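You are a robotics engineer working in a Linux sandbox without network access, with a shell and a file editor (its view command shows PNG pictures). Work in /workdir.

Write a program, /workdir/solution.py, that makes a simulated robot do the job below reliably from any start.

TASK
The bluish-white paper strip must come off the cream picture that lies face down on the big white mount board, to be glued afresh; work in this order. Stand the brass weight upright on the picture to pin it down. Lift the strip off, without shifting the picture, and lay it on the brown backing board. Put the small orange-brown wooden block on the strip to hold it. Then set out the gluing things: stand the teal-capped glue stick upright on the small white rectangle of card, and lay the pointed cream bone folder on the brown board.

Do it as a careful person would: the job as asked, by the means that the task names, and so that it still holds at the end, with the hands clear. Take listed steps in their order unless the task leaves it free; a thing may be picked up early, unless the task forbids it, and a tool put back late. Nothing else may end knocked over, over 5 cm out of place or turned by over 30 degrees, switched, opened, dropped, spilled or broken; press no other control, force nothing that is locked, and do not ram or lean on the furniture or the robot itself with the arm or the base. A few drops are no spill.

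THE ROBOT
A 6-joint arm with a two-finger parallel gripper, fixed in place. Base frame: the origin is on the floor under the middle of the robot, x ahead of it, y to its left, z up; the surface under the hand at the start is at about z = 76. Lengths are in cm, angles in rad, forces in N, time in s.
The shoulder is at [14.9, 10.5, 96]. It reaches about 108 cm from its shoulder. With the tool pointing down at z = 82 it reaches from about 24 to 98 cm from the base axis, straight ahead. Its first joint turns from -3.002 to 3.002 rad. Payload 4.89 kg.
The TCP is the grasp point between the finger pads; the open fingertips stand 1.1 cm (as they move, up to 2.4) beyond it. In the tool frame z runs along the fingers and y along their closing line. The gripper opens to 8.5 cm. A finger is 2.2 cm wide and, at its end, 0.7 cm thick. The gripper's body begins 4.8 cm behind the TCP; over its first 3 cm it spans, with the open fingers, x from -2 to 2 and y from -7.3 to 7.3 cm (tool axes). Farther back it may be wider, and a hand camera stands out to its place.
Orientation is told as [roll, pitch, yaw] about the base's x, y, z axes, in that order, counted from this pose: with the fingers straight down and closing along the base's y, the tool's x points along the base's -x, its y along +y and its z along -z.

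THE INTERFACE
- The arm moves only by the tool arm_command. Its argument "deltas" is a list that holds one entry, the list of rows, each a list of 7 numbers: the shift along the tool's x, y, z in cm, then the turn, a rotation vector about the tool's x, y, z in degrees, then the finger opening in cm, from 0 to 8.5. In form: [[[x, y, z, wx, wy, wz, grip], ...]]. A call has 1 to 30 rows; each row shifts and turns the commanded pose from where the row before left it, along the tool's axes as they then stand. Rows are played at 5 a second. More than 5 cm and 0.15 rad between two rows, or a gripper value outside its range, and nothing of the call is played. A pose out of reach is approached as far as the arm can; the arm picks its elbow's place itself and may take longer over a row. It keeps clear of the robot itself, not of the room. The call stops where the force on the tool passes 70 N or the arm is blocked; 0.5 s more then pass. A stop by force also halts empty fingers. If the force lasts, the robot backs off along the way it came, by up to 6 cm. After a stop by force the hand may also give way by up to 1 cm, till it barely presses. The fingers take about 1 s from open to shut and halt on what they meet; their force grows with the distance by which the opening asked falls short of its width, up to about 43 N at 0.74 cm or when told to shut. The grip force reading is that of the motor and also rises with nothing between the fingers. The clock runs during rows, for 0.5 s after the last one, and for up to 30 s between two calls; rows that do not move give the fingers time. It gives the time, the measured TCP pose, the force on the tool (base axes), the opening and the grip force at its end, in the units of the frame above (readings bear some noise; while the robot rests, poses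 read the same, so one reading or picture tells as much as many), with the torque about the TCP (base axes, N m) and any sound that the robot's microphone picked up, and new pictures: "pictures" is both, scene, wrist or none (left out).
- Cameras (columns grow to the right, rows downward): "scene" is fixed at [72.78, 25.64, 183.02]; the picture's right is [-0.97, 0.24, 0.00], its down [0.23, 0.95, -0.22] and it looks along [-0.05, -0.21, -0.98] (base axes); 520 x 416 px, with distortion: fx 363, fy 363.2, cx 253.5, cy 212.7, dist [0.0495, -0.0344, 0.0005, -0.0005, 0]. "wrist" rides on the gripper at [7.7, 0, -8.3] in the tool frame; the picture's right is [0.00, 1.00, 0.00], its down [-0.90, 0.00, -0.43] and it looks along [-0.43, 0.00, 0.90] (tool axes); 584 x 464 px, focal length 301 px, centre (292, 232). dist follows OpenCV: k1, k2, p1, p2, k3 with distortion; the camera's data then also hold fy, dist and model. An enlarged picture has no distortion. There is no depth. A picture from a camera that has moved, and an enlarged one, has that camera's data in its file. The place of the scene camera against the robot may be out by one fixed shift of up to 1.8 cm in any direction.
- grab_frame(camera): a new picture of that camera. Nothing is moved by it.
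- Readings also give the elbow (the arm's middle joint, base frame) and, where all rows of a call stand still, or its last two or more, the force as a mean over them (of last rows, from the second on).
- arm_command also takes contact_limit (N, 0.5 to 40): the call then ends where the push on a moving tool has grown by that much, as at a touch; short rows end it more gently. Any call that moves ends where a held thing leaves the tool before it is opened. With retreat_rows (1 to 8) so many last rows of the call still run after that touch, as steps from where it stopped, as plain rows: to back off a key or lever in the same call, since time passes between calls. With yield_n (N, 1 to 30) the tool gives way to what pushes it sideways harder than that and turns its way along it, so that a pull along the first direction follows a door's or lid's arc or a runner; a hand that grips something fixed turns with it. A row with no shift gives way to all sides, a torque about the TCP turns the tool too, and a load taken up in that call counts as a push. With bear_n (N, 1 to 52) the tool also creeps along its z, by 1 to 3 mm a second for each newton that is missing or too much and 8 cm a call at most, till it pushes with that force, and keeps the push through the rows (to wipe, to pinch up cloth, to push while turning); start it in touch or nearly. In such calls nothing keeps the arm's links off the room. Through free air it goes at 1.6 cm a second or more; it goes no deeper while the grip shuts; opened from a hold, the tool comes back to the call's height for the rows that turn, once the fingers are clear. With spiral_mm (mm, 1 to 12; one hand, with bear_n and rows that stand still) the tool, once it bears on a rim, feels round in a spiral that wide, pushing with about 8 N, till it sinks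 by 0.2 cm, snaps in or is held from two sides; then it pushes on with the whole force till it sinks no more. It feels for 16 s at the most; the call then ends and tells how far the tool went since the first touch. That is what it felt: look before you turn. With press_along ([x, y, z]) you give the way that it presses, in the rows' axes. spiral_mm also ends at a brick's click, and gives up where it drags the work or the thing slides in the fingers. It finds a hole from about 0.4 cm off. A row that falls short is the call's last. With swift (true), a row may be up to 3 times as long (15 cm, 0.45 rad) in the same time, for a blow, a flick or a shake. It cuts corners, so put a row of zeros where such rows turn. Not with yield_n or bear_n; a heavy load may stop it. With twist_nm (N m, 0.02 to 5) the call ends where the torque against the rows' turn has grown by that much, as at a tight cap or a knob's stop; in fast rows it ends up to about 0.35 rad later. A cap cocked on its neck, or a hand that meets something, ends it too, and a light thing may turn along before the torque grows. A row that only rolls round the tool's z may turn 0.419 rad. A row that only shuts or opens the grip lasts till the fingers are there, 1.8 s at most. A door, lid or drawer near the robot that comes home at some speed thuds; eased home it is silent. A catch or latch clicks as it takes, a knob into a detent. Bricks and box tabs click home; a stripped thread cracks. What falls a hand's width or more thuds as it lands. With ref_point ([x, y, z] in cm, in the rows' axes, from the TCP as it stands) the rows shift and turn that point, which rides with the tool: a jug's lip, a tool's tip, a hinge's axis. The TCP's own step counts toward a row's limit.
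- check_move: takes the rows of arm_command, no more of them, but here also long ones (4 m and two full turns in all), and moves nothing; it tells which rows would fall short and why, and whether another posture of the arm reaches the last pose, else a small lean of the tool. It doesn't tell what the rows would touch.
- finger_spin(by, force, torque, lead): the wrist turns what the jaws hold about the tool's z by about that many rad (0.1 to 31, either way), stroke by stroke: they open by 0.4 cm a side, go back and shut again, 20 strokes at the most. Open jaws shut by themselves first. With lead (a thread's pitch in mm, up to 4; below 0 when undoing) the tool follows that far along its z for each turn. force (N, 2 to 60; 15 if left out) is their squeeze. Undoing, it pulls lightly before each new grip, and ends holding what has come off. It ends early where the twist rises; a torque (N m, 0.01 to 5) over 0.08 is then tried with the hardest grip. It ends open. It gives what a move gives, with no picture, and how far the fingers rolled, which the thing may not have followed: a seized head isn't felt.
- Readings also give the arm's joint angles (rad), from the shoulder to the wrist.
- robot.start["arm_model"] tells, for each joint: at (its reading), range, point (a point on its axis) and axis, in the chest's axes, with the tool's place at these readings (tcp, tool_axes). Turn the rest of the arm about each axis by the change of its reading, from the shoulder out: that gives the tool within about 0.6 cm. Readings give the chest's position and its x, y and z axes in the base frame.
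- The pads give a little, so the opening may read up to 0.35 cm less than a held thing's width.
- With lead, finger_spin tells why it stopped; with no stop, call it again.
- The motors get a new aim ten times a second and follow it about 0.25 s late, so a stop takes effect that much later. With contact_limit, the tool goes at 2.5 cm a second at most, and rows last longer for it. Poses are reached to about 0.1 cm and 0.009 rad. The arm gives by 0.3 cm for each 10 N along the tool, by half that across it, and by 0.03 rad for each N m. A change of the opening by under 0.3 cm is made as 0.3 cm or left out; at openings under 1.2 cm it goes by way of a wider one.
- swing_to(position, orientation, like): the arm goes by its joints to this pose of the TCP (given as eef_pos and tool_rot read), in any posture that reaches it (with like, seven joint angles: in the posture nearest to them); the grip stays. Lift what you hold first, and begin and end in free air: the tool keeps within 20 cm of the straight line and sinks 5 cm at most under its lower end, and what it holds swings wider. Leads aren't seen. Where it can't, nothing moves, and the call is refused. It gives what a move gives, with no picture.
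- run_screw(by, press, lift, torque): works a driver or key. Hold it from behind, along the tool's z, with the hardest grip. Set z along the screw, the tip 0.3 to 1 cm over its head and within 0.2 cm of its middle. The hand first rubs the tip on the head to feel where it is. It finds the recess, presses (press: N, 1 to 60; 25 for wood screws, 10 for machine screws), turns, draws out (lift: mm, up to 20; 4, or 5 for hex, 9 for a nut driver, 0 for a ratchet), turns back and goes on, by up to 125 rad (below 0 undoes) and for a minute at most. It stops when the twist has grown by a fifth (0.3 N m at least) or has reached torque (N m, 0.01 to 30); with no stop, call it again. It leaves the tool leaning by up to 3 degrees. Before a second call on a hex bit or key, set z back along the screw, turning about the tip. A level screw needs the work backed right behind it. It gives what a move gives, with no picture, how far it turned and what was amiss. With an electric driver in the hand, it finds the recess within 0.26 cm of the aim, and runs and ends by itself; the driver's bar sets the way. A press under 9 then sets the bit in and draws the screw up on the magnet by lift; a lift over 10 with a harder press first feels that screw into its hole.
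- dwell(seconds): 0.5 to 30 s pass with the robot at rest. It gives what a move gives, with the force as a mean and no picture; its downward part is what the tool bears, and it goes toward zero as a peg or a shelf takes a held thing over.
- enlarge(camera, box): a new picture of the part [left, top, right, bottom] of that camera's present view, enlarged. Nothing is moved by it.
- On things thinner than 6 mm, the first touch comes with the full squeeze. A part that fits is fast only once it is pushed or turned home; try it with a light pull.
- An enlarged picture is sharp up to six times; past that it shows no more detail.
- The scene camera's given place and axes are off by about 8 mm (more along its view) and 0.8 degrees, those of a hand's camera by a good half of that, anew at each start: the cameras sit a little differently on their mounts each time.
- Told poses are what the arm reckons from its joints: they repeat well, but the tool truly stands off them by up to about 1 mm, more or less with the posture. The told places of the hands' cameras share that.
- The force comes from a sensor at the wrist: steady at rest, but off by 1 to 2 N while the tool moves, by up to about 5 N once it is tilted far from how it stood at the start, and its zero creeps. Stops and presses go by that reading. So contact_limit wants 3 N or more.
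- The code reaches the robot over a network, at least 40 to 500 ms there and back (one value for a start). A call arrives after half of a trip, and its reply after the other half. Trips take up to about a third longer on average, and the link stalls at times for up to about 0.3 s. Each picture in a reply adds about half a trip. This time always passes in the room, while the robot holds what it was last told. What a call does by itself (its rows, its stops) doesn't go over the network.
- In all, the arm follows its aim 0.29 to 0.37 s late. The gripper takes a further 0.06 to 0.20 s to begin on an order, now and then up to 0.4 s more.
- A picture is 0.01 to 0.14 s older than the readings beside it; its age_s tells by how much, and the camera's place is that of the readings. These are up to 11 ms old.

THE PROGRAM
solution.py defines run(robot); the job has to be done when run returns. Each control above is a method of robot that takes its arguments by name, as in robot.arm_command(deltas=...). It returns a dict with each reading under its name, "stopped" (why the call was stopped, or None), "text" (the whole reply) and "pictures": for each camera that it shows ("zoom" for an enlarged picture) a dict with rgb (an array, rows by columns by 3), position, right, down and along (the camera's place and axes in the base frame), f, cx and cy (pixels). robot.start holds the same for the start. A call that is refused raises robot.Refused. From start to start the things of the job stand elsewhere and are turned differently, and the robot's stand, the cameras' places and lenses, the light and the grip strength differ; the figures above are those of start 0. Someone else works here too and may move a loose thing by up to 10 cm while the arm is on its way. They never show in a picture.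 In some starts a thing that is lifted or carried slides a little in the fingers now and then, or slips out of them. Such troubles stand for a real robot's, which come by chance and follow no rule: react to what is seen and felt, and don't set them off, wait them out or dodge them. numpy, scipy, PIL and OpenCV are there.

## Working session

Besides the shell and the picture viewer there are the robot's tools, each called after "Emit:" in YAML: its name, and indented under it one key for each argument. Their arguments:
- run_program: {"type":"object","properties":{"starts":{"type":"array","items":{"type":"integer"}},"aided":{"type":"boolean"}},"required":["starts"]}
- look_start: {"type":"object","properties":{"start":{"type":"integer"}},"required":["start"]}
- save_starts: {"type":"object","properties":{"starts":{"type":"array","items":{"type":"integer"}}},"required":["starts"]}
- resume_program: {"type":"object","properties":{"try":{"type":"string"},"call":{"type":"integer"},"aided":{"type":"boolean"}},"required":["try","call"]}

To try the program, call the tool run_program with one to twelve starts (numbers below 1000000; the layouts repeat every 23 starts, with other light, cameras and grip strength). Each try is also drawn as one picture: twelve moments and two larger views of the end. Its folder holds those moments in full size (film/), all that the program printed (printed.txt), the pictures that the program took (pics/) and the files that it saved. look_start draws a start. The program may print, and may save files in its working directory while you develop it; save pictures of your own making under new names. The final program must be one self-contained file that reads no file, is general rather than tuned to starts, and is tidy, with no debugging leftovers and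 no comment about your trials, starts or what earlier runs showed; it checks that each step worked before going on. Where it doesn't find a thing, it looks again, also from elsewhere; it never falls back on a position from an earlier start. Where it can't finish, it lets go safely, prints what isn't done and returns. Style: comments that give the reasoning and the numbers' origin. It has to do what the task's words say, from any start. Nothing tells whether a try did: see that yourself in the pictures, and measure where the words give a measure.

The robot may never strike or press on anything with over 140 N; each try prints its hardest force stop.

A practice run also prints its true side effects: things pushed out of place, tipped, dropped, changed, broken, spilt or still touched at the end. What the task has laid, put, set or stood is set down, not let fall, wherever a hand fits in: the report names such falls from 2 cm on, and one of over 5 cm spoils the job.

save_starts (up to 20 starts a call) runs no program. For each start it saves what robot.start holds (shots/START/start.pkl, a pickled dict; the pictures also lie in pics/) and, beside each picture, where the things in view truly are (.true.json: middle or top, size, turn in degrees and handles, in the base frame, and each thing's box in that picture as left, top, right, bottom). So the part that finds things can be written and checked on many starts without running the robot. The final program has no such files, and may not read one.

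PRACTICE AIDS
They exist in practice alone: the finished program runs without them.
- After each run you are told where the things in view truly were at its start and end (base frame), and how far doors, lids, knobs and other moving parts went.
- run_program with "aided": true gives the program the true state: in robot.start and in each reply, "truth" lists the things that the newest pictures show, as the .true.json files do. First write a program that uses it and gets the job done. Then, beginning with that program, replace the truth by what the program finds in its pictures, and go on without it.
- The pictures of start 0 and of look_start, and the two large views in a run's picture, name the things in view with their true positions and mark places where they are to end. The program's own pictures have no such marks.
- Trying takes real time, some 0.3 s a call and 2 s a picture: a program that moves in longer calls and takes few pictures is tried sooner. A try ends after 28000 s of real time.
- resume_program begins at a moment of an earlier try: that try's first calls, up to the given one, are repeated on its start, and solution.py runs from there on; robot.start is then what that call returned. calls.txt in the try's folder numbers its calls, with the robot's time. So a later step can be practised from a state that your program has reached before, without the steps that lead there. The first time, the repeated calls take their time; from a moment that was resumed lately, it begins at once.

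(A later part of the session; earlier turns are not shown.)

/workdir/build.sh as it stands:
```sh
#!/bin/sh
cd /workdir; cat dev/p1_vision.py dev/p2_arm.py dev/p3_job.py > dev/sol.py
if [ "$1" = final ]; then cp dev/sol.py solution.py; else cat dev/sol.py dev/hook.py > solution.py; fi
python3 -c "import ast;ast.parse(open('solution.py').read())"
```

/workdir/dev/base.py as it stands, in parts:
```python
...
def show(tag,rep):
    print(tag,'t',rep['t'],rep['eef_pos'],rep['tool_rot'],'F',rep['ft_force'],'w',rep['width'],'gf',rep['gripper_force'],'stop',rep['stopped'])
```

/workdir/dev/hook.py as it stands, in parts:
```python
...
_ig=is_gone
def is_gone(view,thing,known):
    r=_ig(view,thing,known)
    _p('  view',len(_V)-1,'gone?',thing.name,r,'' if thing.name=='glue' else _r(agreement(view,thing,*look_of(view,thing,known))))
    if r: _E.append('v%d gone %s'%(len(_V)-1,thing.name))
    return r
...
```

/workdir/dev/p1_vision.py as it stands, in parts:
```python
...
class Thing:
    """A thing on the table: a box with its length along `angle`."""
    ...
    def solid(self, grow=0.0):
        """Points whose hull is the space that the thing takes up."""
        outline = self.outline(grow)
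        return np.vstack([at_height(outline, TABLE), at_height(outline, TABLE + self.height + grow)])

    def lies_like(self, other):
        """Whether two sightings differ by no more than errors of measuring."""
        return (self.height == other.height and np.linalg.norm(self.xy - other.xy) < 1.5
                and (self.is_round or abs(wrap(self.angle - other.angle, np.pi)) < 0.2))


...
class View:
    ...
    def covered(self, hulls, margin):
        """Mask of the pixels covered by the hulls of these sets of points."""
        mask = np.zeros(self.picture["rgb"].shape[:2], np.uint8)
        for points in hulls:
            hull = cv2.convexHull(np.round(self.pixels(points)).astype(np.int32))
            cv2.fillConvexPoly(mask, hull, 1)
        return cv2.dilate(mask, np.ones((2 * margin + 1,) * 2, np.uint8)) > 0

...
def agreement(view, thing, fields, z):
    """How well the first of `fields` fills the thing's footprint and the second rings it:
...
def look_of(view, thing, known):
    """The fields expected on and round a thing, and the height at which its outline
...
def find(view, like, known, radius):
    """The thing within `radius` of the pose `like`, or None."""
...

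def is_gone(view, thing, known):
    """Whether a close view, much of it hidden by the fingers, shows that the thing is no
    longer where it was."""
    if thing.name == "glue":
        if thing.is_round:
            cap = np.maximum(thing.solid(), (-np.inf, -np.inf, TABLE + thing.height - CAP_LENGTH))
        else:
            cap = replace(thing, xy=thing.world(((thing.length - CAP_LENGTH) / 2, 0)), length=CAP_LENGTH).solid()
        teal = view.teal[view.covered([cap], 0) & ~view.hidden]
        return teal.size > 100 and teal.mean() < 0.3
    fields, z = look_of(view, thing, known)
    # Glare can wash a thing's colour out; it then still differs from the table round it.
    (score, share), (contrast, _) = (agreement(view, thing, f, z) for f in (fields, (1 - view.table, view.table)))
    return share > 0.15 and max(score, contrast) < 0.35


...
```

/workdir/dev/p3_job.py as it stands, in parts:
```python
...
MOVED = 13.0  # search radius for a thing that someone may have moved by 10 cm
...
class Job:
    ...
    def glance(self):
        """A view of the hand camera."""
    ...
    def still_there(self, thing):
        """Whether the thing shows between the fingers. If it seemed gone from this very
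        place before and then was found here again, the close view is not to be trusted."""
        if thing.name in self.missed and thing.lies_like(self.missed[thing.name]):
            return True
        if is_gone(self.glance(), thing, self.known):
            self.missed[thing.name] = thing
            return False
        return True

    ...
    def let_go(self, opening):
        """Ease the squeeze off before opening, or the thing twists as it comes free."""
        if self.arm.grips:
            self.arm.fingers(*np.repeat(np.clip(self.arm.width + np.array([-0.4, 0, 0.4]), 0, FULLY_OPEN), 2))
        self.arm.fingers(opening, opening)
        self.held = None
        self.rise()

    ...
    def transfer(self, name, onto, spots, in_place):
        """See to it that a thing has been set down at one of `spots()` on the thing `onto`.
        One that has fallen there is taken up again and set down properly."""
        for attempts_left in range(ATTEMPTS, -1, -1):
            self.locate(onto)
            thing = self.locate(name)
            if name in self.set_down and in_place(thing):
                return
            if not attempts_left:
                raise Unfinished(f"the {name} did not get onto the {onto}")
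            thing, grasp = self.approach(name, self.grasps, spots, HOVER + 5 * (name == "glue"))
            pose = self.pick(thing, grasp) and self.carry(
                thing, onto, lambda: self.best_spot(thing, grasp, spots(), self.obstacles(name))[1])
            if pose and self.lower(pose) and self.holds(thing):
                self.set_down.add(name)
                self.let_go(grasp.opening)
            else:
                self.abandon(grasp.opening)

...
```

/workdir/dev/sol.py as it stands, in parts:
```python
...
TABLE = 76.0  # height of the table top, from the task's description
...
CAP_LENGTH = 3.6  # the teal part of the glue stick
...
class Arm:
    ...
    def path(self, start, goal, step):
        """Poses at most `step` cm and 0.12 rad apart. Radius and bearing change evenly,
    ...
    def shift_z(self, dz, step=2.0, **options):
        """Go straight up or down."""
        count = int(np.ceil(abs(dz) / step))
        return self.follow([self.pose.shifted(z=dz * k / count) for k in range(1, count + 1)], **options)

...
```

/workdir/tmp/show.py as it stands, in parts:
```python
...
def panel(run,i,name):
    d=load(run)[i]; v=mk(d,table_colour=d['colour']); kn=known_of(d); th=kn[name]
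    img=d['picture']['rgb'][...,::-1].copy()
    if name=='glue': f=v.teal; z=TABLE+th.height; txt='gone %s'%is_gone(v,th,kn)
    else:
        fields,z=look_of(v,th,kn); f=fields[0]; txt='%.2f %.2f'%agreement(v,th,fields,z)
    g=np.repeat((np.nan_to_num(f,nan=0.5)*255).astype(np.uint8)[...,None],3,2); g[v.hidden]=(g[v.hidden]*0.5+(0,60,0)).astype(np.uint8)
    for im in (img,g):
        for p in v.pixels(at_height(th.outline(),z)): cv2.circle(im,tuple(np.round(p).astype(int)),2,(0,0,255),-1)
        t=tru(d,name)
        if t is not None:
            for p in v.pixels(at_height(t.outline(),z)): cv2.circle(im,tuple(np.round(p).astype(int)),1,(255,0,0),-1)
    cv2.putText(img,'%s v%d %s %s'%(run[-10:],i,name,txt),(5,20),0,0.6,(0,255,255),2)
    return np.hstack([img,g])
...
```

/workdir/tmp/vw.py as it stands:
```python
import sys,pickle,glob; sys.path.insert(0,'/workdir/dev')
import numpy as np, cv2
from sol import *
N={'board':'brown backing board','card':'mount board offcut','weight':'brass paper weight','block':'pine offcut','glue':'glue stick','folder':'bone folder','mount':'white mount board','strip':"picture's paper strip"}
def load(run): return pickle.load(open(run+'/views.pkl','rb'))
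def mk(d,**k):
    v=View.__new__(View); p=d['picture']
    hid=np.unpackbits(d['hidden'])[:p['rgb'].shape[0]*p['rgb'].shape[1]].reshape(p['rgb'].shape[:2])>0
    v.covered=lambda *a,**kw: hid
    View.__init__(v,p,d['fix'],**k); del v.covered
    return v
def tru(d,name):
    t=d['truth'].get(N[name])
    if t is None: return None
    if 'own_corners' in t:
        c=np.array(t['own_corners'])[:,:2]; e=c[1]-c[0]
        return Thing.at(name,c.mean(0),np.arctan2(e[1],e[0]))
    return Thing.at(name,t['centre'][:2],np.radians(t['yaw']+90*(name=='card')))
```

Emit:
resume_program:
  try: "020_start3"
  call: 27
  aided: true

```text
start 3: the program ran to its end; ended at 420 s after 257 calls; force stops 0; side effects: none; picture: runs/022_start3/film.png
truly, at the start (base frame, cm): brass paper weight middle [63.5, 1.1, 78.2], turned -28.0 degrees; watercolour picture middle [87.5, -22.1, 76.1], its own corners [[96.3, -35.9, 76.2], [95.2, -7.6, 76.2], [78.8, -8.2, 76.2], [79.9, -36.5, 76.2]], 100% lying open; picture's paper strip middle [80.7, -22.5, 76.2], its own corners [[84.2, -37.1, 76.3], [81.9, -7.5, 76.3], [77.2, -7.9, 76.2], [79.5, -37.5, 76.2]], 100% lying open; brown backing board middle [90.7, 28.0, 76.1], turned -99.0 degrees; pine offcut middle [58.6, -11.3, 76.7], turned -86.0 degrees; glue stick middle [68.7, -12.7, 80.8], turned -85.0 degrees; mount board offcut middle [46.0, -34.4, 76.1], turned 10.0 degrees; bone folder middle [66.2, -23.1, 76.3], turned -40.0 degrees; left turn button middle [59.7, 8.1, 79.2], turned to 0.0 degrees (shut 0.0, open 90.0); green pencil middle [49.5, -6.5, 76.4], turned 74.0 degrees; filler sheet middle [58.5, 27.1, 78.5], its own corners [[68.0, 11.6, 78.5], [68.0, 42.6, 78.5], [49.0, 42.6, 78.5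], [49.0, 11.6, 78.5]], 100% lying open; white window mat middle [58.5, 27.1, 78.4], turned 90.0 degrees; clear acrylic pane middle [58.5, 27.1, 78.2], turned 90.0 degrees; near turn button middle [70.9, 28.3, 79.2], turned to 0.0 degrees (shut 0.0, open 90.0); pine picture frame middle [58.5, 27.1, 77.5], turned 90.0 degrees; far turn button middle [46.1, 25.9, 79.2], turned to 0.0 degrees (shut 0.0, open 90.0)
truly, at the end (base frame, cm): brass paper weight middle [89.6, -21.8, 78.2], turned -118.0 degrees; watercolour picture middle [87.6, -21.7, 76.1], its own corners [[97.0, -35.1, 76.2], [94.5, -6.9, 76.2], [78.1, -8.3, 76.2], [80.6, -36.5, 76.2]], 100% lying open; picture's paper strip middle [80.9, -22.4, 76.2], its own corners [[84.5, -37.0, 76.3], [82.0, -7.4, 76.3], [77.3, -7.8, 76.2], [79.8, -37.4, 76.2]], 100% lying open; brown backing board middle [90.7, 28.0, 76.1], turned -99.0 degrees; pine offcut middle [58.6, -11.3, 76.7], turned -86.0 degrees; glue stick middle [68.7, -12.7, 80.8], turned -85.0 degrees; mount board offcut middle [46.0, -34.4, 76.1], turned 10.0 degrees; bone folder middle [66.2, -23.1, 76.3], turned -40.0 degrees; white mount board middle [87.4, -21.8, 76.1], turned 92.0 degrees; eraser middle [80.7, -47.6, 76.9], turned 33.0 degrees; third length of tape middle [83.6, -54.2, 77.5], its own corners [[85.1, -55.1, 76.1], [82.0, -54.0, 76.1], [81.9, -54.1, 79.0], [85.0, -55.0, 79.0]], 18% lying open; aluminium ruler middle [67.8, -48.3, 76.4], turned 92.0 degrees; opened tape roll middle [82.9, -56.4, 77.5], turned 90.0 degrees; left turn button middle [59.7, 8.1, 79.2], turned to 0.0 degrees (shut 0.0, open 90.0); green pencil middle [49.5, -6.5, 76.4], turned 74.0 degrees
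truly, parts that move: left turn button turns from 0 (shut) to 90 (open) degrees: 0 at the start, 0 to 0 on the way, 0 at the end; near turn button turns from 0 (shut) to 90 (open) degrees: 0 at the start, 0 to 0 on the way, 0 at the end; far turn button turns from 0 (shut) to 90 (open) degrees: 0 at the start, 0 to 0 on the way, 0 at the end
{'abrupt': ['0.0/-1', '0.8/-2', '0.0/1', '0.0/0', '1.4/-2'], 'staged': ['-0.4/1', '0.0/1', '1.8/-1', '0.0/1', '-1.2/1'], 'hover': ['0.0/0', '0.0/0', '0.9/-2', '0.1/0', '0.2/-1'], 'hoverstaged': ['0.1/1', '0.0/0', '0.0/0', '0.1/0', '0.0/2'], 'firm': ['0.0/-1', '-1.2/2', '1.5/-2', '-0.1/-3', '0.2/2'], 'gentle': ['-0.2/1', '0.0/-2', '-0.1/-1', '0.1/-1', '-0.3/1']}
```

```bash
cd /workdir && cat > tmp/g1.py <<'EOF'
import sys; sys.path.insert(0,'/workdir/tmp')
from vw import *
import glob,re
res={}
for run in sorted(sum((glob.glob('runs/%s_*'%r) for r in sys.argv[1:]),[])):
    V=load(run)
    for m in re.finditer(r'view (\d+) gone\? (\w+)',open(run+'/log.txt').read()):
        i,n=int(m[1]),m[2]; d=V[i]; v=mk(d,table_colour=d['colour']); kn={k:Thing(**t) for k,t in d['known'].items()}; th=kn[n]
        t=tru(d,n); e=np.linalg.norm(t.xy-th.xy)
        o=find(v,th,kn,13)
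        if n=='glue':
            cap = np.maximum(th.solid(), (-np.inf, -np.inf, TABLE + th.height - CAP_LENGTH)); teal = v.teal[v.covered([cap], 0) & ~v.hidden]; s='%.2f'%teal.mean()
        else:
            f,z=look_of(v,th,kn); s='%.2f,%.2f'%(agreement(v,th,f,z)[0],agreement(v,th,(1-v.table,v.table),z)[0])
        res.setdefault((n,bool(e>1.5)),[]).append(s+('/-' if o is None else '/%.1f'%np.linalg.norm(o.xy-th.xy)))
for k,v in sorted(res.items()): print(k,' '.join(v))
EOF
python3 tmp/g1.py 020
```

```text
('block', False) 0.93,0.92/0.1 0.73,0.90/0.5 0.69,0.90/0.5 0.12,0.80/- 0.65,0.90/0.4 0.13,0.79/- 0.65,0.90/0.5 0.14,0.80/- 0.65,0.90/0.5 0.15,0.79/- 0.67,0.90/0.4 0.12,0.79/- 0.64,0.89/0.5 0.13,0.80/- 0.84,0.81/0.6 0.77,0.71/0.6 0.93,0.92/0.0 0.73,0.86/0.4 0.94,0.92/0.1 0.87,0.86/0.1
('folder', False) 0.87,0.77/0.1 0.90,0.78/0.1 0.92,0.29/0.1 0.96,0.36/0.1 0.85,0.85/0.1 0.94,0.94/0.0 0.86,0.87/0.1 0.93,0.93/0.1 0.87,0.87/0.1 0.94,0.94/0.1
('folder', True) 0.40,0.40/7.8 0.45,0.45/7.9
('glue', False) 0.84/0.2 0.89/- 0.79/0.1 0.71/- 0.78/0.2 0.71/0.5 0.79/0.1 0.71/- 0.80/0.1 0.72/0.5 0.79/0.2 0.71/0.6 0.79/0.1 0.71/0.5 0.83/0.1 0.90/- 0.89/0.2 0.93/-
('strip', False) 0.64,0.01/6.3 0.92,0.02/0.0 0.91,0.02/0.1 0.28,0.04/- 0.46,0.03/- 0.20,0.07/- 0.19,0.05/- 0.40,0.06/- 0.37,0.07/- 0.99,0.00/0.0
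('strip', True) 0.57,0.05/6.1
('weight', False) 0.91,0.94/0.0 0.60,0.60/0.2 0.93,0.94/0.0 0.60,0.61/0.2 0.88,0.93/0.1 0.56,0.61/0.4 0.84,0.95/0.1 0.54,0.67/0.1 0.90,0.95/0.1 0.64,0.67/0.4 0.90,0.90/0.0 0.56,0.55/0.2
('weight', True) -0.00,-0.00/7.0
```

```bash
cd /workdir && python3 tmp/show.py tmp/a.png 020_start7:13:strip 020_start7:22:strip 020_start7:15:strip 020_start7:12:strip 020_start7:16:strip 020_start5:10:strip
```

```text
(no output)
```

View /workdir/tmp/a.png

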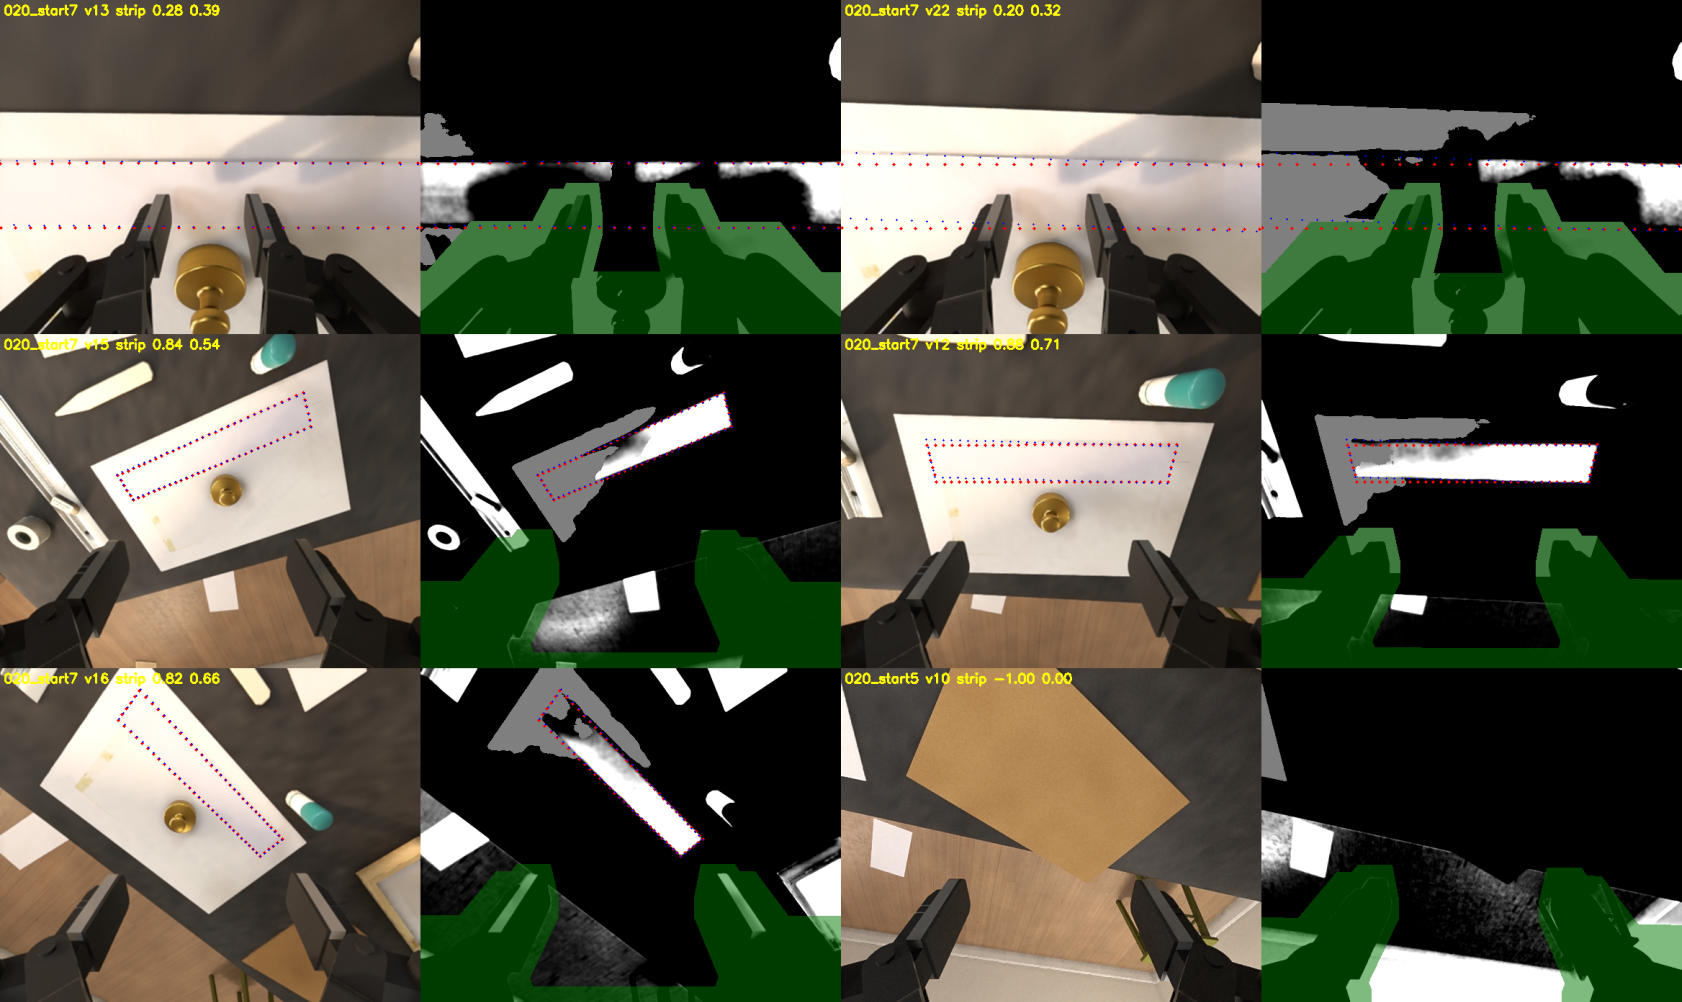

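```bash
cd /workdir && python3 - <<'EOF'
s=open('dev/p1_vision.py').read()
s=s.replace('''def is_gone(view, thing, known):''','''def is_gone(view, thing, known, radius):''')
s=s.replace('''    fields, z = look_of(view, thing, known)
    # Glare can wash''','''    found = find(view, thing, known, radius)
    if found is not None:
        return not found.lies_like(thing)
    fields, z = look_of(view, thing, known)
    # Glare can wash''')
s=s.replace("return share > 0.15 and max(score, contrast) < 0.35","return share > 0.15 and max(score, contrast) < (0.1 if thing.name == \"strip\" else 0.5)")
open('dev/p1_vision.py','w').write(s)
s=open('dev/p3_job.py').read()
s=s.replace("is_gone(self.glance(), thing, self.known)","is_gone(self.glance(), thing, self.known, MOVED)")
s=s.replace('''                self.set_down.add(name)
                self.let_go(grasp.opening)''','''                if name == "weight":  # it twists as it comes free, and would turn the picture along
                    self.arm.shift_z(0.15)
                self.set_down.add(name)
                self.let_go(grasp.opening)''')
open('dev/p3_job.py','w').write(s)
s=open('dev/hook.py').read()
s=s.replace("def is_gone(view,thing,known):\n    r=_ig(view,thing,known)","def is_gone(view,thing,known,radius):\n    r=_ig(view,thing,known,radius)")
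open('dev/hook.py','w').write(s)
s=open('tmp/show.py').read()
s=s.replace("is_gone(v,th,kn)","is_gone(v,th,kn,13)")
open('tmp/show.py','w').write(s)
EOF
./build.sh
```

```text
(no output)
```

Emit:
run_program:
  starts: [3,7,9,66,39,48,61,67]
  aided: true

```text
start 3: the program ran to its end; ended at 269 s after 130 calls; force stops 0; side effects: none; picture: runs/023_start3/film.png
truly, at the start (base frame, cm): brass paper weight middle [63.5, 1.1, 78.2], turned -28.0 degrees; watercolour picture middle [87.5, -22.1, 76.1], its own corners [[96.3, -35.9, 76.2], [95.2, -7.6, 76.2], [78.8, -8.2, 76.2], [79.9, -36.5, 76.2]], 100% lying open; picture's paper strip middle [80.7, -22.5, 76.2], its own corners [[84.2, -37.1, 76.3], [81.9, -7.5, 76.3], [77.2, -7.9, 76.2], [79.5, -37.5, 76.2]], 100% lying open; brown backing board middle [90.7, 28.0, 76.1], turned -99.0 degrees; pine offcut middle [58.6, -11.3, 76.7], turned -86.0 degrees; glue stick middle [68.7, -12.7, 80.8], turned -85.0 degrees; mount board offcut middle [46.0, -34.4, 76.1], turned 10.0 degrees; bone folder middle [66.2, -23.1, 76.3], turned -40.0 degrees; left turn button middle [59.7, 8.1, 79.2], turned to 0.0 degrees (shut 0.0, open 90.0); green pencil middle [49.5, -6.5, 76.4], turned 74.0 degrees; filler sheet middle [58.5, 27.1, 78.5], its own corners [[68.0, 11.6, 78.5], [68.0, 42.6, 78.5], [49.0, 42.6, 78.5], [49.0, 11.6, 78.5]], 100% lying open; white window mat middle [58.5, 27.1, 78.4], turned 90.0 degrees; clear acrylic pane middle [58.5, 27.1, 78.2], turned 90.0 degrees; near turn button middle [70.9, 28.3, 79.2], turned to 0.0 degrees (shut 0.0, open 90.0); pine picture frame middle [58.5, 27.1, 77.5], turned 90.0 degrees; far turn button middle [46.1, 25.9, 79.2],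 turned to 0.0 degrees (shut 0.0, open 90.0)
truly, at the end (base frame, cm): brass paper weight middle [88.0, -21.8, 78.2], turned -88.0 degrees; watercolour picture middle [87.5, -22.1, 76.1], its own corners [[96.3, -35.9, 76.2], [95.2, -7.6, 76.2], [78.8, -8.2, 76.2], [79.9, -36.5, 76.2]], 100% lying open; picture's paper strip middle [90.9, 26.5, 76.4], its own corners [[90.7, 12.2, 76.4], [95.7, 39.9, 76.4], [91.1, 40.8, 76.3], [86.2, 13.0, 76.3]], 100% lying open; brown backing board middle [90.7, 28.0, 76.1], turned -99.0 degrees; pine offcut middle [89.9, 20.0, 77.0], turned 80.0 degrees; glue stick middle [46.1, -34.4, 81.0], turned -116.0 degrees; mount board offcut middle [46.0, -34.4, 76.1], turned 10.0 degrees; bone folder middle [83.3, 29.2, 76.6], turned 81.0 degrees; aluminium ruler middle [67.8, -48.3, 76.4], turned 92.0 degrees; green pencil middle [49.5, -6.5, 76.4], turned 74.0 degrees; eraser middle [80.7, -47.6, 76.9], turned 33.0 degrees
truly, parts that move: left turn button turns from 0 (shut) to 90 (open) degrees: 0 at the start, 0 to 0 on the way, 0 at the end; near turn button turns from 0 (shut) to 90 (open) degrees: 0 at the start, 0 to 0 on the way, 0 at the end; far turn button turns from 0 (shut) to 90 (open) degrees: 0 at the start, 0 to 0 on the way, 0 at the end; right turn button turns from 0 (shut) to 90 (open) degrees: 0 at the start, 0 to 0 on the way, 0 at the end
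{'weight': 'PC', 'h': [1.6, 1.6, 1.6, 1.6, 4.3], 'strip': 'PCL', 'block': 'PC', 'glue': 'PC', 'folder': 'PC'} []

start 7: the program ran to its end; ended at 341 s after 140 calls; force stops 0; side effects: none; picture: runs/023_start7/film.png
truly, at the start (base frame, cm): brass paper weight middle [67.3, -3.0, 78.2], turned 55.0 degrees; watercolour picture middle [87.5, -27.1, 76.1], its own corners [[96.3, -40.9, 76.2], [95.2, -12.6, 76.2], [78.8, -13.2, 76.2], [79.9, -41.5, 76.2]], 100% lying open; picture's paper strip middle [80.7, -27.5, 76.2], its own corners [[84.2, -42.1, 76.3], [81.9, -12.5, 76.3], [77.2, -12.9, 76.2], [79.5, -42.5, 76.2]], 100% lying open; brown backing board middle [88.4, 24.3, 76.1], turned 97.0 degrees; pine offcut middle [48.4, -25.0, 76.7], turned 12.0 degrees; glue stick middle [72.3, -17.1, 80.8], turned 130.0 degrees; mount board offcut middle [59.5, -33.9, 76.1], turned -9.0 degrees; bone folder middle [68.2, -38.1, 76.3], turned -89.0 degrees; aluminium ruler middle [67.8, -53.3, 76.4], turned 92.0 degrees; green pencil middle [49.5, -11.5, 76.4], turned 74.0 degrees
truly, at the end (base frame, cm): brass paper weight middle [87.3, -26.9, 78.2], turned 116.0 degrees; watercolour picture middle [87.5, -27.1, 76.1], its own corners [[96.3, -40.9, 76.2], [95.2, -12.6, 76.2], [78.8, -13.2, 76.2], [79.9, -41.5, 76.2]], 100% lying open; picture's paper strip middle [90.0, 25.0, 76.4], its own corners [[94.2, 11.3, 76.4], [90.3, 39.3, 76.4], [85.7, 38.6, 76.3], [89.5, 10.7, 76.3]], 100% lying open; brown backing board middle [88.4, 24.3, 76.1], turned 97.0 degrees; pine offcut middle [89.2, 31.3, 77.0], turned 98.0 degrees; glue stick middle [59.8, -34.1, 81.0], turned 100.0 degrees; mount board offcut middle [59.5, -33.9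, 76.1], turned -9.0 degrees; bone folder middle [80.9, 23.1, 76.6], turned 98.0 degrees; aluminium ruler middle [67.8, -53.3, 76.4], turned 92.0 degrees; green pencil middle [49.5, -11.5, 76.4], turned 74.0 degrees; eraser middle [80.7, -52.6, 76.9], turned 33.0 degrees; white mount board middle [87.4, -26.8, 76.1], turned 92.0 degrees; second length of tape middle [80.8, -60.4, 77.5], its own corners [[81.9, -59.0, 76.1], [80.5, -62.3, 76.1], [80.5, -61.9, 79.0], [81.8, -59.1, 79.0]], 19% lying open; third length of tape middle [83.6, -59.2, 77.5], its own corners [[85.1, -60.1, 76.1], [82.0, -59.0, 76.1], [81.9, -59.1, 79.0], [85.0, -60.0, 79.0]], 18% lying open; opened tape roll middle [82.9, -61.4, 77.5], turned 90.0 degrees; left turn button middle [59.7, 3.1, 79.2], turned to 0.0 degrees (shut 0.0, open 90.0)
truly, parts that move: left turn button turns from 0 (shut) to 90 (open) degrees: 0 at the start, 0 to 0 on the way, 0 at the end; near turn button turns from 0 (shut) to 90 (open) degrees: 0 at the start, 0 to 0 on the way, 0 at the end; far turn button turns from 0 (shut) to 90 (open) degrees: 0 at the start, 0 to 0 on the way, 0 at the end; right turn button turns from 0 (shut) to 90 (open) degrees: 0 at the start, 0 to 0 on the way, 0 at the end
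{'weight': 'PC', 'h': [1.6, 3.1, 4.3, 1.6, 1.6], 'strip': 'PCL', 'block': 'pPC', 'glue': 'PC', 'folder': 'PC'} ['v18 gone block']

start 9: the program ran to its end; ended at 36 s after 13 calls; force stops 0; side effects: none; picture: runs/023_start9/film.png
truly, at the start (base frame, cm): brass paper weight middle [87.1, 1.6, 78.2], turned 154.0 degrees; watercolour picture middle [92.5, -22.1, 76.1], its own corners [[101.3, -35.9, 76.2], [100.2, -7.6, 76.2], [83.8, -8.2, 76.2], [84.9, -36.5, 76.2]], 100% lying open; picture's paper strip middle [85.7, -22.5, 76.2], its own corners [[89.2, -37.1, 76.3], [86.9, -7.5, 76.3], [82.2, -7.9, 76.2], [84.5, -37.5, 76.2]], 100% lying open; brown backing board middle [99.1, 35.2, 76.1], turned -79.0 degrees; pine offcut middle [62.5, -35.0, 76.7], turned 136.0 degrees; glue stick middle [79.5, 14.4, 80.8], turned 171.0 degrees; mount board offcut middle [52.0, -22.2, 76.1], turned -93.0 degrees; bone folder middle [70.9, -15.0, 76.3], turned 35.0 degrees; green pencil middle [54.5, -6.5, 76.4], turned 74.0 degrees; aluminium ruler middle [72.8, -48.3, 76.4], turned 92.0 degrees
truly, at the end (base frame, cm): brass paper weight middle [87.1, 1.6, 78.2], turned 154.0 degrees; watercolour picture middle [92.5, -22.1, 76.1], its own corners [[101.3, -35.9, 76.2], [100.2, -7.6, 76.2], [83.8, -8.2, 76.2], [84.9, -36.5, 76.2]], 100% lying open; picture's paper strip middle [85.7, -22.5, 76.2], its own corners [[89.2, -37.1, 76.3], [86.9, -7.5, 76.3], [82.2, -7.9, 76.2], [84.5, -37.5, 76.2]], 100% lying open; brown backing board middle [99.1, 35.2, 76.1], turned -79.0 degrees; pine offcut middle [62.5, -35.0, 76.7], turned 136.0 degrees; glue stick middle [79.5, 14.4, 80.8], turned 171.0 degrees; mount board offcut middle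 [52.0, -22.2, 76.1], turned -93.0 degrees; bone folder middle [70.9, -15.0, 76.3], turned 35.0 degrees; white mount board middle [92.4, -21.8, 76.1], turned 92.0 degrees; eraser middle [85.7, -47.6, 76.9], turned 33.0 degrees; third length of tape middle [88.6, -54.2, 77.5], its own corners [[90.1, -55.1, 76.1], [87.0, -54.0, 76.1], [86.9, -54.1, 79.0], [90.0, -55.0, 79.0]], 18% lying open; aluminium ruler middle [72.8, -48.3, 76.4], turned 92.0 degrees; second length of tape middle [85.8, -55.4, 77.5], its own corners [[86.9, -54.0, 76.1], [85.5, -57.3, 76.1], [85.5, -56.9, 79.0], [86.8, -54.1, 79.0]], 19% lying open; opened tape roll middle [87.9, -56.4, 77.5], turned 90.0 degrees; fourth length of tape middle [90.1, -56.8, 77.5], its own corners [[89.4, -58.4, 76.1], [90.1, -55.2, 76.1], [90.0, -55.1, 79.0], [89.3, -58.4, 79.0]], 19% lying open; left turn button middle [64.7, 8.1, 79.2], turned to 0.0 degrees (shut 0.0, open 90.0)
truly, parts that move: left turn button turns from 0 (shut) to 90 (open) degrees: 0 at the start, 0 to 0 on the way, 0 at the end
Stopped: the strip is nowhere to be seen. Not done: stand the weight on the picture; lay the strip on the brown board; put the block on the strip; stand the glue stick on the card; lay the bone folder on the brown board
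{} ['v3 no strip', 'v4 no strip', 'v5 no strip']

start 66: the program ran to its end; ended at 34 s after 13 calls; force stops 0; side effects: none; picture: runs/023_start66/film.png
truly, at the start (base frame, cm): brass paper weight middle [70.7, -12.7, 78.2], turned 112.0 degrees; watercolour picture middle [87.5, -27.0, 76.1], its own corners [[96.3, -40.8, 76.2], [95.2, -12.6, 76.2], [78.8, -13.2, 76.2], [79.9, -41.5, 76.2]], 100% lying open; picture's paper strip middle [80.7, -27.5, 76.2], its own corners [[84.2, -42.1, 76.3], [81.9, -12.5, 76.3], [77.2, -12.8, 76.2], [79.5, -42.5, 76.2]], 100% lying open; brown backing board middle [89.5, 17.4, 76.1], turned 78.0 degrees; pine offcut middle [59.9, -16.2, 76.7], turned -4.0 degrees; glue stick middle [57.0, -5.0, 80.8], turned 5.0 degrees; mount board offcut middle [52.8, -37.6, 76.1], turned 112.0 degrees; bone folder middle [70.0, -25.0, 76.3], turned -83.0 degrees; green pencil middle [49.5, -11.5, 76.4], turned 74.0 degrees
truly, at the end (base frame, cm): brass paper weight middle [70.7, -12.7, 78.2], turned 112.0 degrees; watercolour picture middle [87.5, -27.0, 76.1], its own corners [[96.3, -40.8, 76.2], [95.2, -12.6, 76.2], [78.8, -13.2, 76.2], [79.9, -41.5, 76.2]], 100% lying open; picture's paper strip middle [80.7, -27.5, 76.2], its own corners [[84.2, -42.1, 76.3], [81.9, -12.5, 76.3], [77.2, -12.8, 76.2], [79.5, -42.5, 76.2]], 100% lying open; brown backing board middle [89.5, 17.4, 76.1], turned 78.0 degrees; pine offcut middle [59.9, -16.2, 76.7], turned -4.0 degrees; glue stick middle [57.0, -5.0, 80.8], turned 5.0 degrees; mount board offcut middle [52.8, -37.6, 76.1], turned 112.0 degrees; bone folder middle [70.0, -25.0, 76.3], turned -83.0 degrees; white mount board middle [87.4,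 -26.8, 76.1], turned 92.0 degrees; eraser middle [80.7, -52.5, 76.9], turned 33.0 degrees; third length of tape middle [83.6, -59.2, 77.5], its own corners [[85.1, -60.1, 76.1], [82.0, -59.0, 76.1], [81.9, -59.1, 79.0], [85.0, -60.0, 79.0]], 18% lying open; second length of tape middle [80.9, -60.4, 77.5], its own corners [[81.9, -59.0, 76.1], [80.5, -62.2, 76.1], [80.5, -61.8, 79.0], [81.9, -59.1, 79.0]], 19% lying open; aluminium ruler middle [67.8, -53.3, 76.4], turned 92.0 degrees; opened tape roll middle [82.9, -61.4, 77.5], turned 90.0 degrees; fourth length of tape middle [85.1, -61.8, 77.5], its own corners [[84.4, -63.3, 76.1], [85.1, -60.1, 76.1], [85.1, -60.1, 79.0], [84.3, -63.4, 79.0]], 19% lying open
truly, parts that move: left turn button turns from 0 (shut) to 90 (open) degrees: 0 at the start, 0 to 0 on the way, 0 at the end
Stopped: the strip is nowhere to be seen. Not done: stand the weight on the picture; lay the strip on the brown board; put the block on the strip; stand the glue stick on the card; lay the bone folder on the brown board
{} ['v3 no strip', 'v4 no strip', 'v5 no strip']

start 39: the program ran to its end; ended at 419 s after 181 calls; force stops 0; side effects: none; picture: runs/023_start39/film.png
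truly, at the start (base frame, cm): brass paper weight middle [65.8, -6.6, 78.2], turned -80.0 degrees; watercolour picture middle [92.5, -27.1, 76.1], its own corners [[101.3, -40.9, 76.2], [100.2, -12.6, 76.2], [83.8, -13.2, 76.2], [84.9, -41.5, 76.2]], 100% lying open; picture's paper strip middle [85.7, -27.5, 76.2], its own corners [[89.2, -42.1, 76.3], [86.9, -12.5, 76.3], [82.2, -12.9, 76.2], [84.5, -42.5, 76.2]], 100% lying open; brown backing board middle [97.5, 18.4, 76.1], turned 79.0 degrees; pine offcut middle [78.1, -31.0, 76.7], turned -94.0 degrees; glue stick middle [62.2, -16.1, 80.8], turned -101.0 degrees; mount board offcut middle [58.8, -36.8, 76.1], turned 39.0 degrees; bone folder middle [73.3, -41.2, 76.3], turned -82.0 degrees; green pencil middle [54.5, -11.5, 76.4], turned 74.0 degrees; left turn button middle [64.7, 3.1, 79.2], turned to 0.0 degrees (shut 0.0, open 90.0); aluminium ruler middle [72.8, -53.3, 76.4], turned 92.0 degrees; white mount board middle [92.4, -26.8, 76.1], turned 92.0 degrees
truly, at the end (base frame, cm): brass paper weight middle [92.3, -26.9, 78.2], turned -113.0 degrees; watercolour picture middle [92.5, -27.1, 76.1], its own corners [[101.4, -40.8, 76.2], [100.1, -12.6, 76.2], [83.7, -13.3, 76.2], [85.0, -41.6, 76.2]], 100% lying open; picture's paper strip middle [96.2, 17.7, 76.4], its own corners [[96.6, 3.5, 76.4], [101.7, 30.7, 76.4], [97.3, 32.0, 76.3], [92.0, 3.9, 76.3]], 100% lying open; brown backing board middle [97.5, 18.4, 76.1], turned 79.0 degrees; pine offcut middle [94.9, 11.5, 77.0], turned 80.0 degrees; glue stick middle [58.7, -36.9, 81.0], turned -130.0 degrees; mount board offcut middle [58.8, -36.8, 76.1], turned 39.0 degrees; bone folder middle [90.7, 25.5, 76.6], turned 80.0 degrees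; aluminium ruler middle [72.8, -53.3, 76.4], turned 92.0 degrees; green pencil middle [54.5, -11.5, 76.4], turned 74.0 degrees; eraser middle [85.7, -52.6, 76.9], turned 33.0 degrees; second length of tape middle [85.8, -60.4, 77.5], its own corners [[86.9, -59.0, 76.1], [85.5, -62.3, 76.1], [85.5, -61.9, 79.0], [86.8, -59.1, 79.0]], 19% lying open; white mount board middle [92.4, -26.8, 76.1], turned 92.0 degrees; third length of tape middle [88.6, -59.2, 77.5], its own corners [[90.1, -60.1, 76.1], [87.0, -59.0, 76.1], [86.9, -59.1, 79.0], [90.0, -60.0, 79.0]], 18% lying open; opened tape roll middle [87.9, -61.4, 77.5], turned 90.0 degrees
truly, parts that move: left turn button turns from 0 (shut) to 90 (open) degrees: 0 at the start, 0 to 0 on the way, 0 at the end; far turn button turns from 0 (shut) to 90 (open) degrees: 0 at the start, 0 to 0 on the way, 0 at the end; near turn button turns from 0 (shut) to 90 (open) degrees: 0 at the start, 0 to 0 on the way, 0 at the end; right turn button turns from 0 (shut) to 90 (open) degrees: 0 at the start, 0 to 0 on the way, 0 at the end
{'weight': 'PcPcPC', 'h': [2.3, 1.6, 1.6, 2.3, 2.7, 1.6, 2.7, 1.6], 'strip': 'PCL', 'block': 'PC', 'glue': 'PC', 'folder': 'PcPC'} ['#20 stopped in row 12: the held thing left the to', '#38 stopped in row 10: the held thing left the to', '#150 stopped in row 12: the held thing left the to']

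start 48: the program ran to its end; ended at 338 s after 164 calls; force stops 0; side effects: none; picture: runs/023_start48/film.png
truly, at the start (base frame, cm): brass paper weight middle [81.2, 2.1, 78.2], turned -163.0 degrees; watercolour picture middle [92.5, -22.0, 76.1], its own corners [[101.3, -35.8, 76.2], [100.2, -7.6, 76.2], [83.8, -8.2, 76.2], [84.9, -36.5, 76.2]], 100% lying open; picture's paper strip middle [85.7, -22.5, 76.2], its own corners [[89.2, -37.1, 76.3], [86.9, -7.5, 76.3], [82.2, -7.8, 76.2], [84.5, -37.5, 76.2]], 100% lying open; brown backing board middle [92.3, 25.2, 76.1], turned 88.0 degrees; pine offcut middle [75.6, -18.0, 76.7], turned -170.0 degrees; glue stick middle [60.3, -10.7, 80.8], turned -84.0 degrees; mount board offcut middle [52.9, -32.0, 76.1], turned -29.0 degrees; bone folder middle [76.6, -32.8, 76.3], turned -73.0 degrees; green pencil middle [54.5, -6.5, 76.4], turned 74.0 degrees
truly, at the end (base frame, cm): brass paper weight middle [93.1, -21.8, 78.2], turned -164.0 degrees; watercolour picture middle [92.5, -22.0, 76.1], its own corners [[101.2, -35.9, 76.2], [100.2, -7.6, 76.2], [83.8, -8.2, 76.2], [84.8, -36.4, 76.2]], 100% lying open; picture's paper strip middle [91.6, 25.9, 76.4], its own corners [[93.8, 11.7, 76.4], [95.2, 39.8, 76.4], [90.6, 40.4, 76.3], [89.1, 11.6, 76.3]], 100% lying open; brown backing board middle [92.3, 25.2, 76.1], turned 88.0 degrees; pine offcut middle [91.2, 18.4, 77.0], turned -92.0 degrees; glue stick middle [52.9, -32.0, 81.0], turned -114.0 degrees; mount board offcut middle [52.9, -32.0, 76.1], turned -29.0 degrees; bone folder middle [84.8, 31.7, 76.6], turned 88.0 degrees; green pencil middle [54.5, -6.5, 76.4], turned 74.0 degrees; aluminium ruler middle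 [72.8, -48.3, 76.4], turned 92.0 degrees; eraser middle [85.7, -47.5, 76.9], turned 33.0 degrees
truly, parts that move: left turn button turns from 0 (shut) to 90 (open) degrees: 0 at the start, 0 to 0 on the way, 0 at the end; near turn button turns from 0 (shut) to 90 (open) degrees: 0 at the start, 0 to 0 on the way, 0 at the end; far turn button turns from 0 (shut) to 90 (open) degrees: 0 at the start, 0 to 0 on the way, 0 at the end; right turn button turns from 0 (shut) to 90 (open) degrees: 0 at the start, 0 to 0 on the way, 0 at the end
{'weight': 'pPC', 'h': [2.3, 1.6, 1.6, 1.6, 2.7, 2.7], 'strip': 'PCL', 'block': 'PC', 'glue': 'PC', 'folder': 'PcPC'} ['v6 gone weight', '#130 stopped in row 18: the held thing left the to']

start 61: the program ran to its end; ended at 291 s after 143 calls; force stops 0; side effects: none; picture: runs/023_start61/film.png
truly, at the start (base frame, cm): brass paper weight middle [48.3, 76.2, 78.2], turned 62.0 degrees; watercolour picture middle [37.9, 47.5, 76.1], its own corners [[24.1, 38.7, 76.2], [52.4, 39.8, 76.2], [51.8, 56.2, 76.2], [23.5, 55.1, 76.2]], 100% lying open; picture's paper strip middle [37.5, 54.3, 76.2], its own corners [[22.9, 50.8, 76.3], [52.5, 53.1, 76.3], [52.1, 57.8, 76.2], [22.5, 55.5, 76.2]], 100% lying open; brown backing board middle [80.0, 44.0, 76.1], turned 2.0 degrees; pine offcut middle [47.6, 67.5, 76.7], turned 113.0 degrees; glue stick middle [63.4, 58.2, 80.8], turned -129.0 degrees; mount board offcut middle [30.9, 81.7, 76.1], turned -19.0 degrees; bone folder middle [34.1, 65.6, 76.3], turned -153.0 degrees; first length of tape middle [1.6, 52.7, 77.6], its own corners [[2.7, 54.5, 76.1], [1.6, 50.6, 76.4], [1.6, 50.5, 79.0], [3.0, 54.5, 79.0]], 18% lying open; fourth length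 of tape middle [3.2, 49.9, 77.5], its own corners [[1.6, 50.6, 76.1], [4.8, 49.9, 76.1], [4.9, 50.0, 79.0], [1.6, 50.7, 79.0]], 19% lying open; opened tape roll middle [3.6, 52.1, 77.5], turned 0.0 degrees; second length of tape middle [4.6, 54.2, 77.5], its own corners [[6.0, 53.1, 76.1], [2.7, 54.5, 76.1], [3.1, 54.5, 79.0], [5.9, 53.2, 79.0]], 19% lying open; eraser middle [12.4, 54.3, 76.9], turned -57.0 degrees; aluminium ruler middle [11.7, 67.2, 76.4], turned 2.0 degrees
truly, at the end (base frame, cm): brass paper weight middle [38.3, 47.0, 78.2], turned 71.0 degrees; watercolour picture middle [37.9, 47.5, 76.1], its own corners [[24.1, 38.7, 76.2], [52.4, 39.9, 76.2], [51.7, 56.2, 76.2], [23.5, 55.1, 76.2]], 100% lying open; picture's paper strip middle [80.7, 45.7, 76.4], its own corners [[66.8, 42.9, 76.4], [94.7, 43.1, 76.4], [94.9, 47.8, 76.3], [66.5, 47.5, 76.3]], 100% lying open; brown backing board middle [80.0, 44.0, 76.1], turned 2.0 degrees; pine offcut middle [72.9, 45.7, 77.0], turned 1.0 degrees; glue stick middle [31.0, 81.7, 81.0], turned -99.0 degrees; mount board offcut middle [30.9, 81.7, 76.1], turned -19.0 degrees; bone folder middle [80.1, 36.6, 76.6], turned -178.0 degrees; green pencil middle [53.5, 85.5, 76.4], turned -16.0 degrees; aluminium ruler middle [11.7, 67.2, 76.4], turned 2.0 degrees; white mount board middle [38.2, 47.6, 76.1], turned 2.0 degrees; left turn button middle [68.1, 75.3, 79.2], turned to 0.0 degrees (shut 0.0, open 90.0); second length of tape middle [4.6, 54.2, 77.5], its own corners [[6.0, 53.1, 76.1], [2.7, 54.5, 76.1], [3.1, 54.5, 79.0], [5.9, 53.2, 79.0]], 19% lying open
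truly, parts that move: left turn button turns from 0 (shut) to 90 (open) degrees: 0 at the start, 0 to 0 on the way, 0 at the end; far turn button turns from 0 (shut) to 90 (open) degrees: 0 at the start, 0 to 0 on the way, 0 at the end; near turn button turns from 0 (shut) to 90 (open) degrees: 0 at the start, 0 to 0 on the way, 0 at the end; right turn button turns from 0 (shut) to 90 (open) degrees: 0 at the start, 0 to 0 on the way, 0 at the end
{'weight': 'pPC', 'h': [2.3, 1.6, 1.6, 1.6, 2.7], 'strip': 'PCL', 'block': 'PC', 'glue': 'PC', 'folder': 'PC'} ['v6 gone weight']

start 67: the program ran to its end; ended at 259 s after 129 calls; force stops 0; side effects: none; picture: runs/023_start67/film.png
truly, at the start (base frame, cm): brass paper weight middle [63.1, -2.6, 78.2], turned 67.0 degrees; watercolour picture middle [87.5, -22.1, 76.1], its own corners [[96.3, -35.9, 76.2], [95.2, -7.6, 76.2], [78.8, -8.2, 76.2], [79.9, -36.5, 76.2]], 100% lying open; picture's paper strip middle [80.7, -22.5, 76.2], its own corners [[84.2, -37.1, 76.3], [81.9, -7.5, 76.3], [77.2, -7.9, 76.2], [79.5, -37.5, 76.2]], 100% lying open; brown backing board middle [90.0, 22.6, 76.1], turned -74.0 degrees; pine offcut middle [69.0, -16.3, 76.7], turned 5.0 degrees; glue stick middle [65.4, -22.2, 80.8], turned 71.0 degrees; mount board offcut middle [49.5, -26.3, 76.1], turned -166.0 degrees; bone folder middle [62.2, -34.5, 76.3], turned -112.0 degrees
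truly, at the end (base frame, cm): brass paper weight middle [87.4, -21.8, 78.2], turned 66.0 degrees; watercolour picture middle [87.5, -22.1, 76.1], its own corners [[96.2, -35.9, 76.2], [95.2, -7.6, 76.2], [78.8, -8.2, 76.2], [79.8, -36.5, 76.2]], 100% lying open; picture's paper strip middle [91.3, 24.5, 76.4], its own corners [[97.1, 11.8, 76.4], [89.8, 38.3, 76.4], [85.3, 37.0, 76.3], [92.6, 10.7, 76.3]], 100% lying open; brown backing board middle [90.0, 22.6, 76.1], turned -74.0 degrees; pine offcut middle [89.9, 29.7, 77.0], turned 106.0 degrees; glue stick middle [49.7, -26.5, 81.0], turned 71.0 degrees; mount board offcut middle [49.5, -26.3, 76.1], turned -166.0 degrees; bone folder middle [82.6, 20.4, 76.6], turned -74.0 degrees; green pencil middle [49.5, -6.5, 76.4], turned 74.0 degrees; aluminium ruler middle [67.8, -48.3, 76.4], turned 92.0 degrees; left turn button middle [59.7, 8.1, 79.2], turned to 0.0 degrees (shut 0.0, open 90.0); eraser middle [80.7, -47.6, 76.9], turned 33.0 degrees
truly, parts that move: left turn button turns from 0 (shut) to 90 (open) degrees: 0 at the start, 0 to 0 on the way, 0 at the end; near turn button turns from 0 (shut) to 90 (open) degrees: 0 at the start, 0 to 0 on the way, 0 at the end; far turn button turns from 0 (shut) to 90 (open) degrees: 0 at the start, 0 to 0 on the way, 0 at the end; right turn button turns from 0 (shut) to 90 (open) degrees: 0 at the start, 0 to 0 on the way, 0 at the end
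{'weight': 'PC', 'h': [2.3, 1.6, 1.6, 1.6, 1.6], 'strip': 'PCL', 'block': 'PC', 'glue': 'PC', 'folder': 'PC'} []
```

```bash
cd /workdir && python3 - <<'EOF'
import sys; sys.path.insert(0,'/workdir/tmp')
from vw import *
rows=[]
for s in (9,66):
    V=load(f'runs/023_start{s}')
    ims=[d['picture']['rgb'][...,::-1] for d in V[:6]]
    sc=pickle.load(open(f'shots/{s}/start.pkl','rb'))['pictures']['scene']['rgb'][...,::-1]
    ims=[cv2.resize(i,(420,334),interpolation=cv2.INTER_AREA) for i in ims+[sc,sc*0]]
    rows+= [np.hstack(ims[:4]),np.hstack(ims[4:])]
cv2.imwrite('tmp/a.png',np.vstack(rows))
EOF
```

```text
(no output)
```

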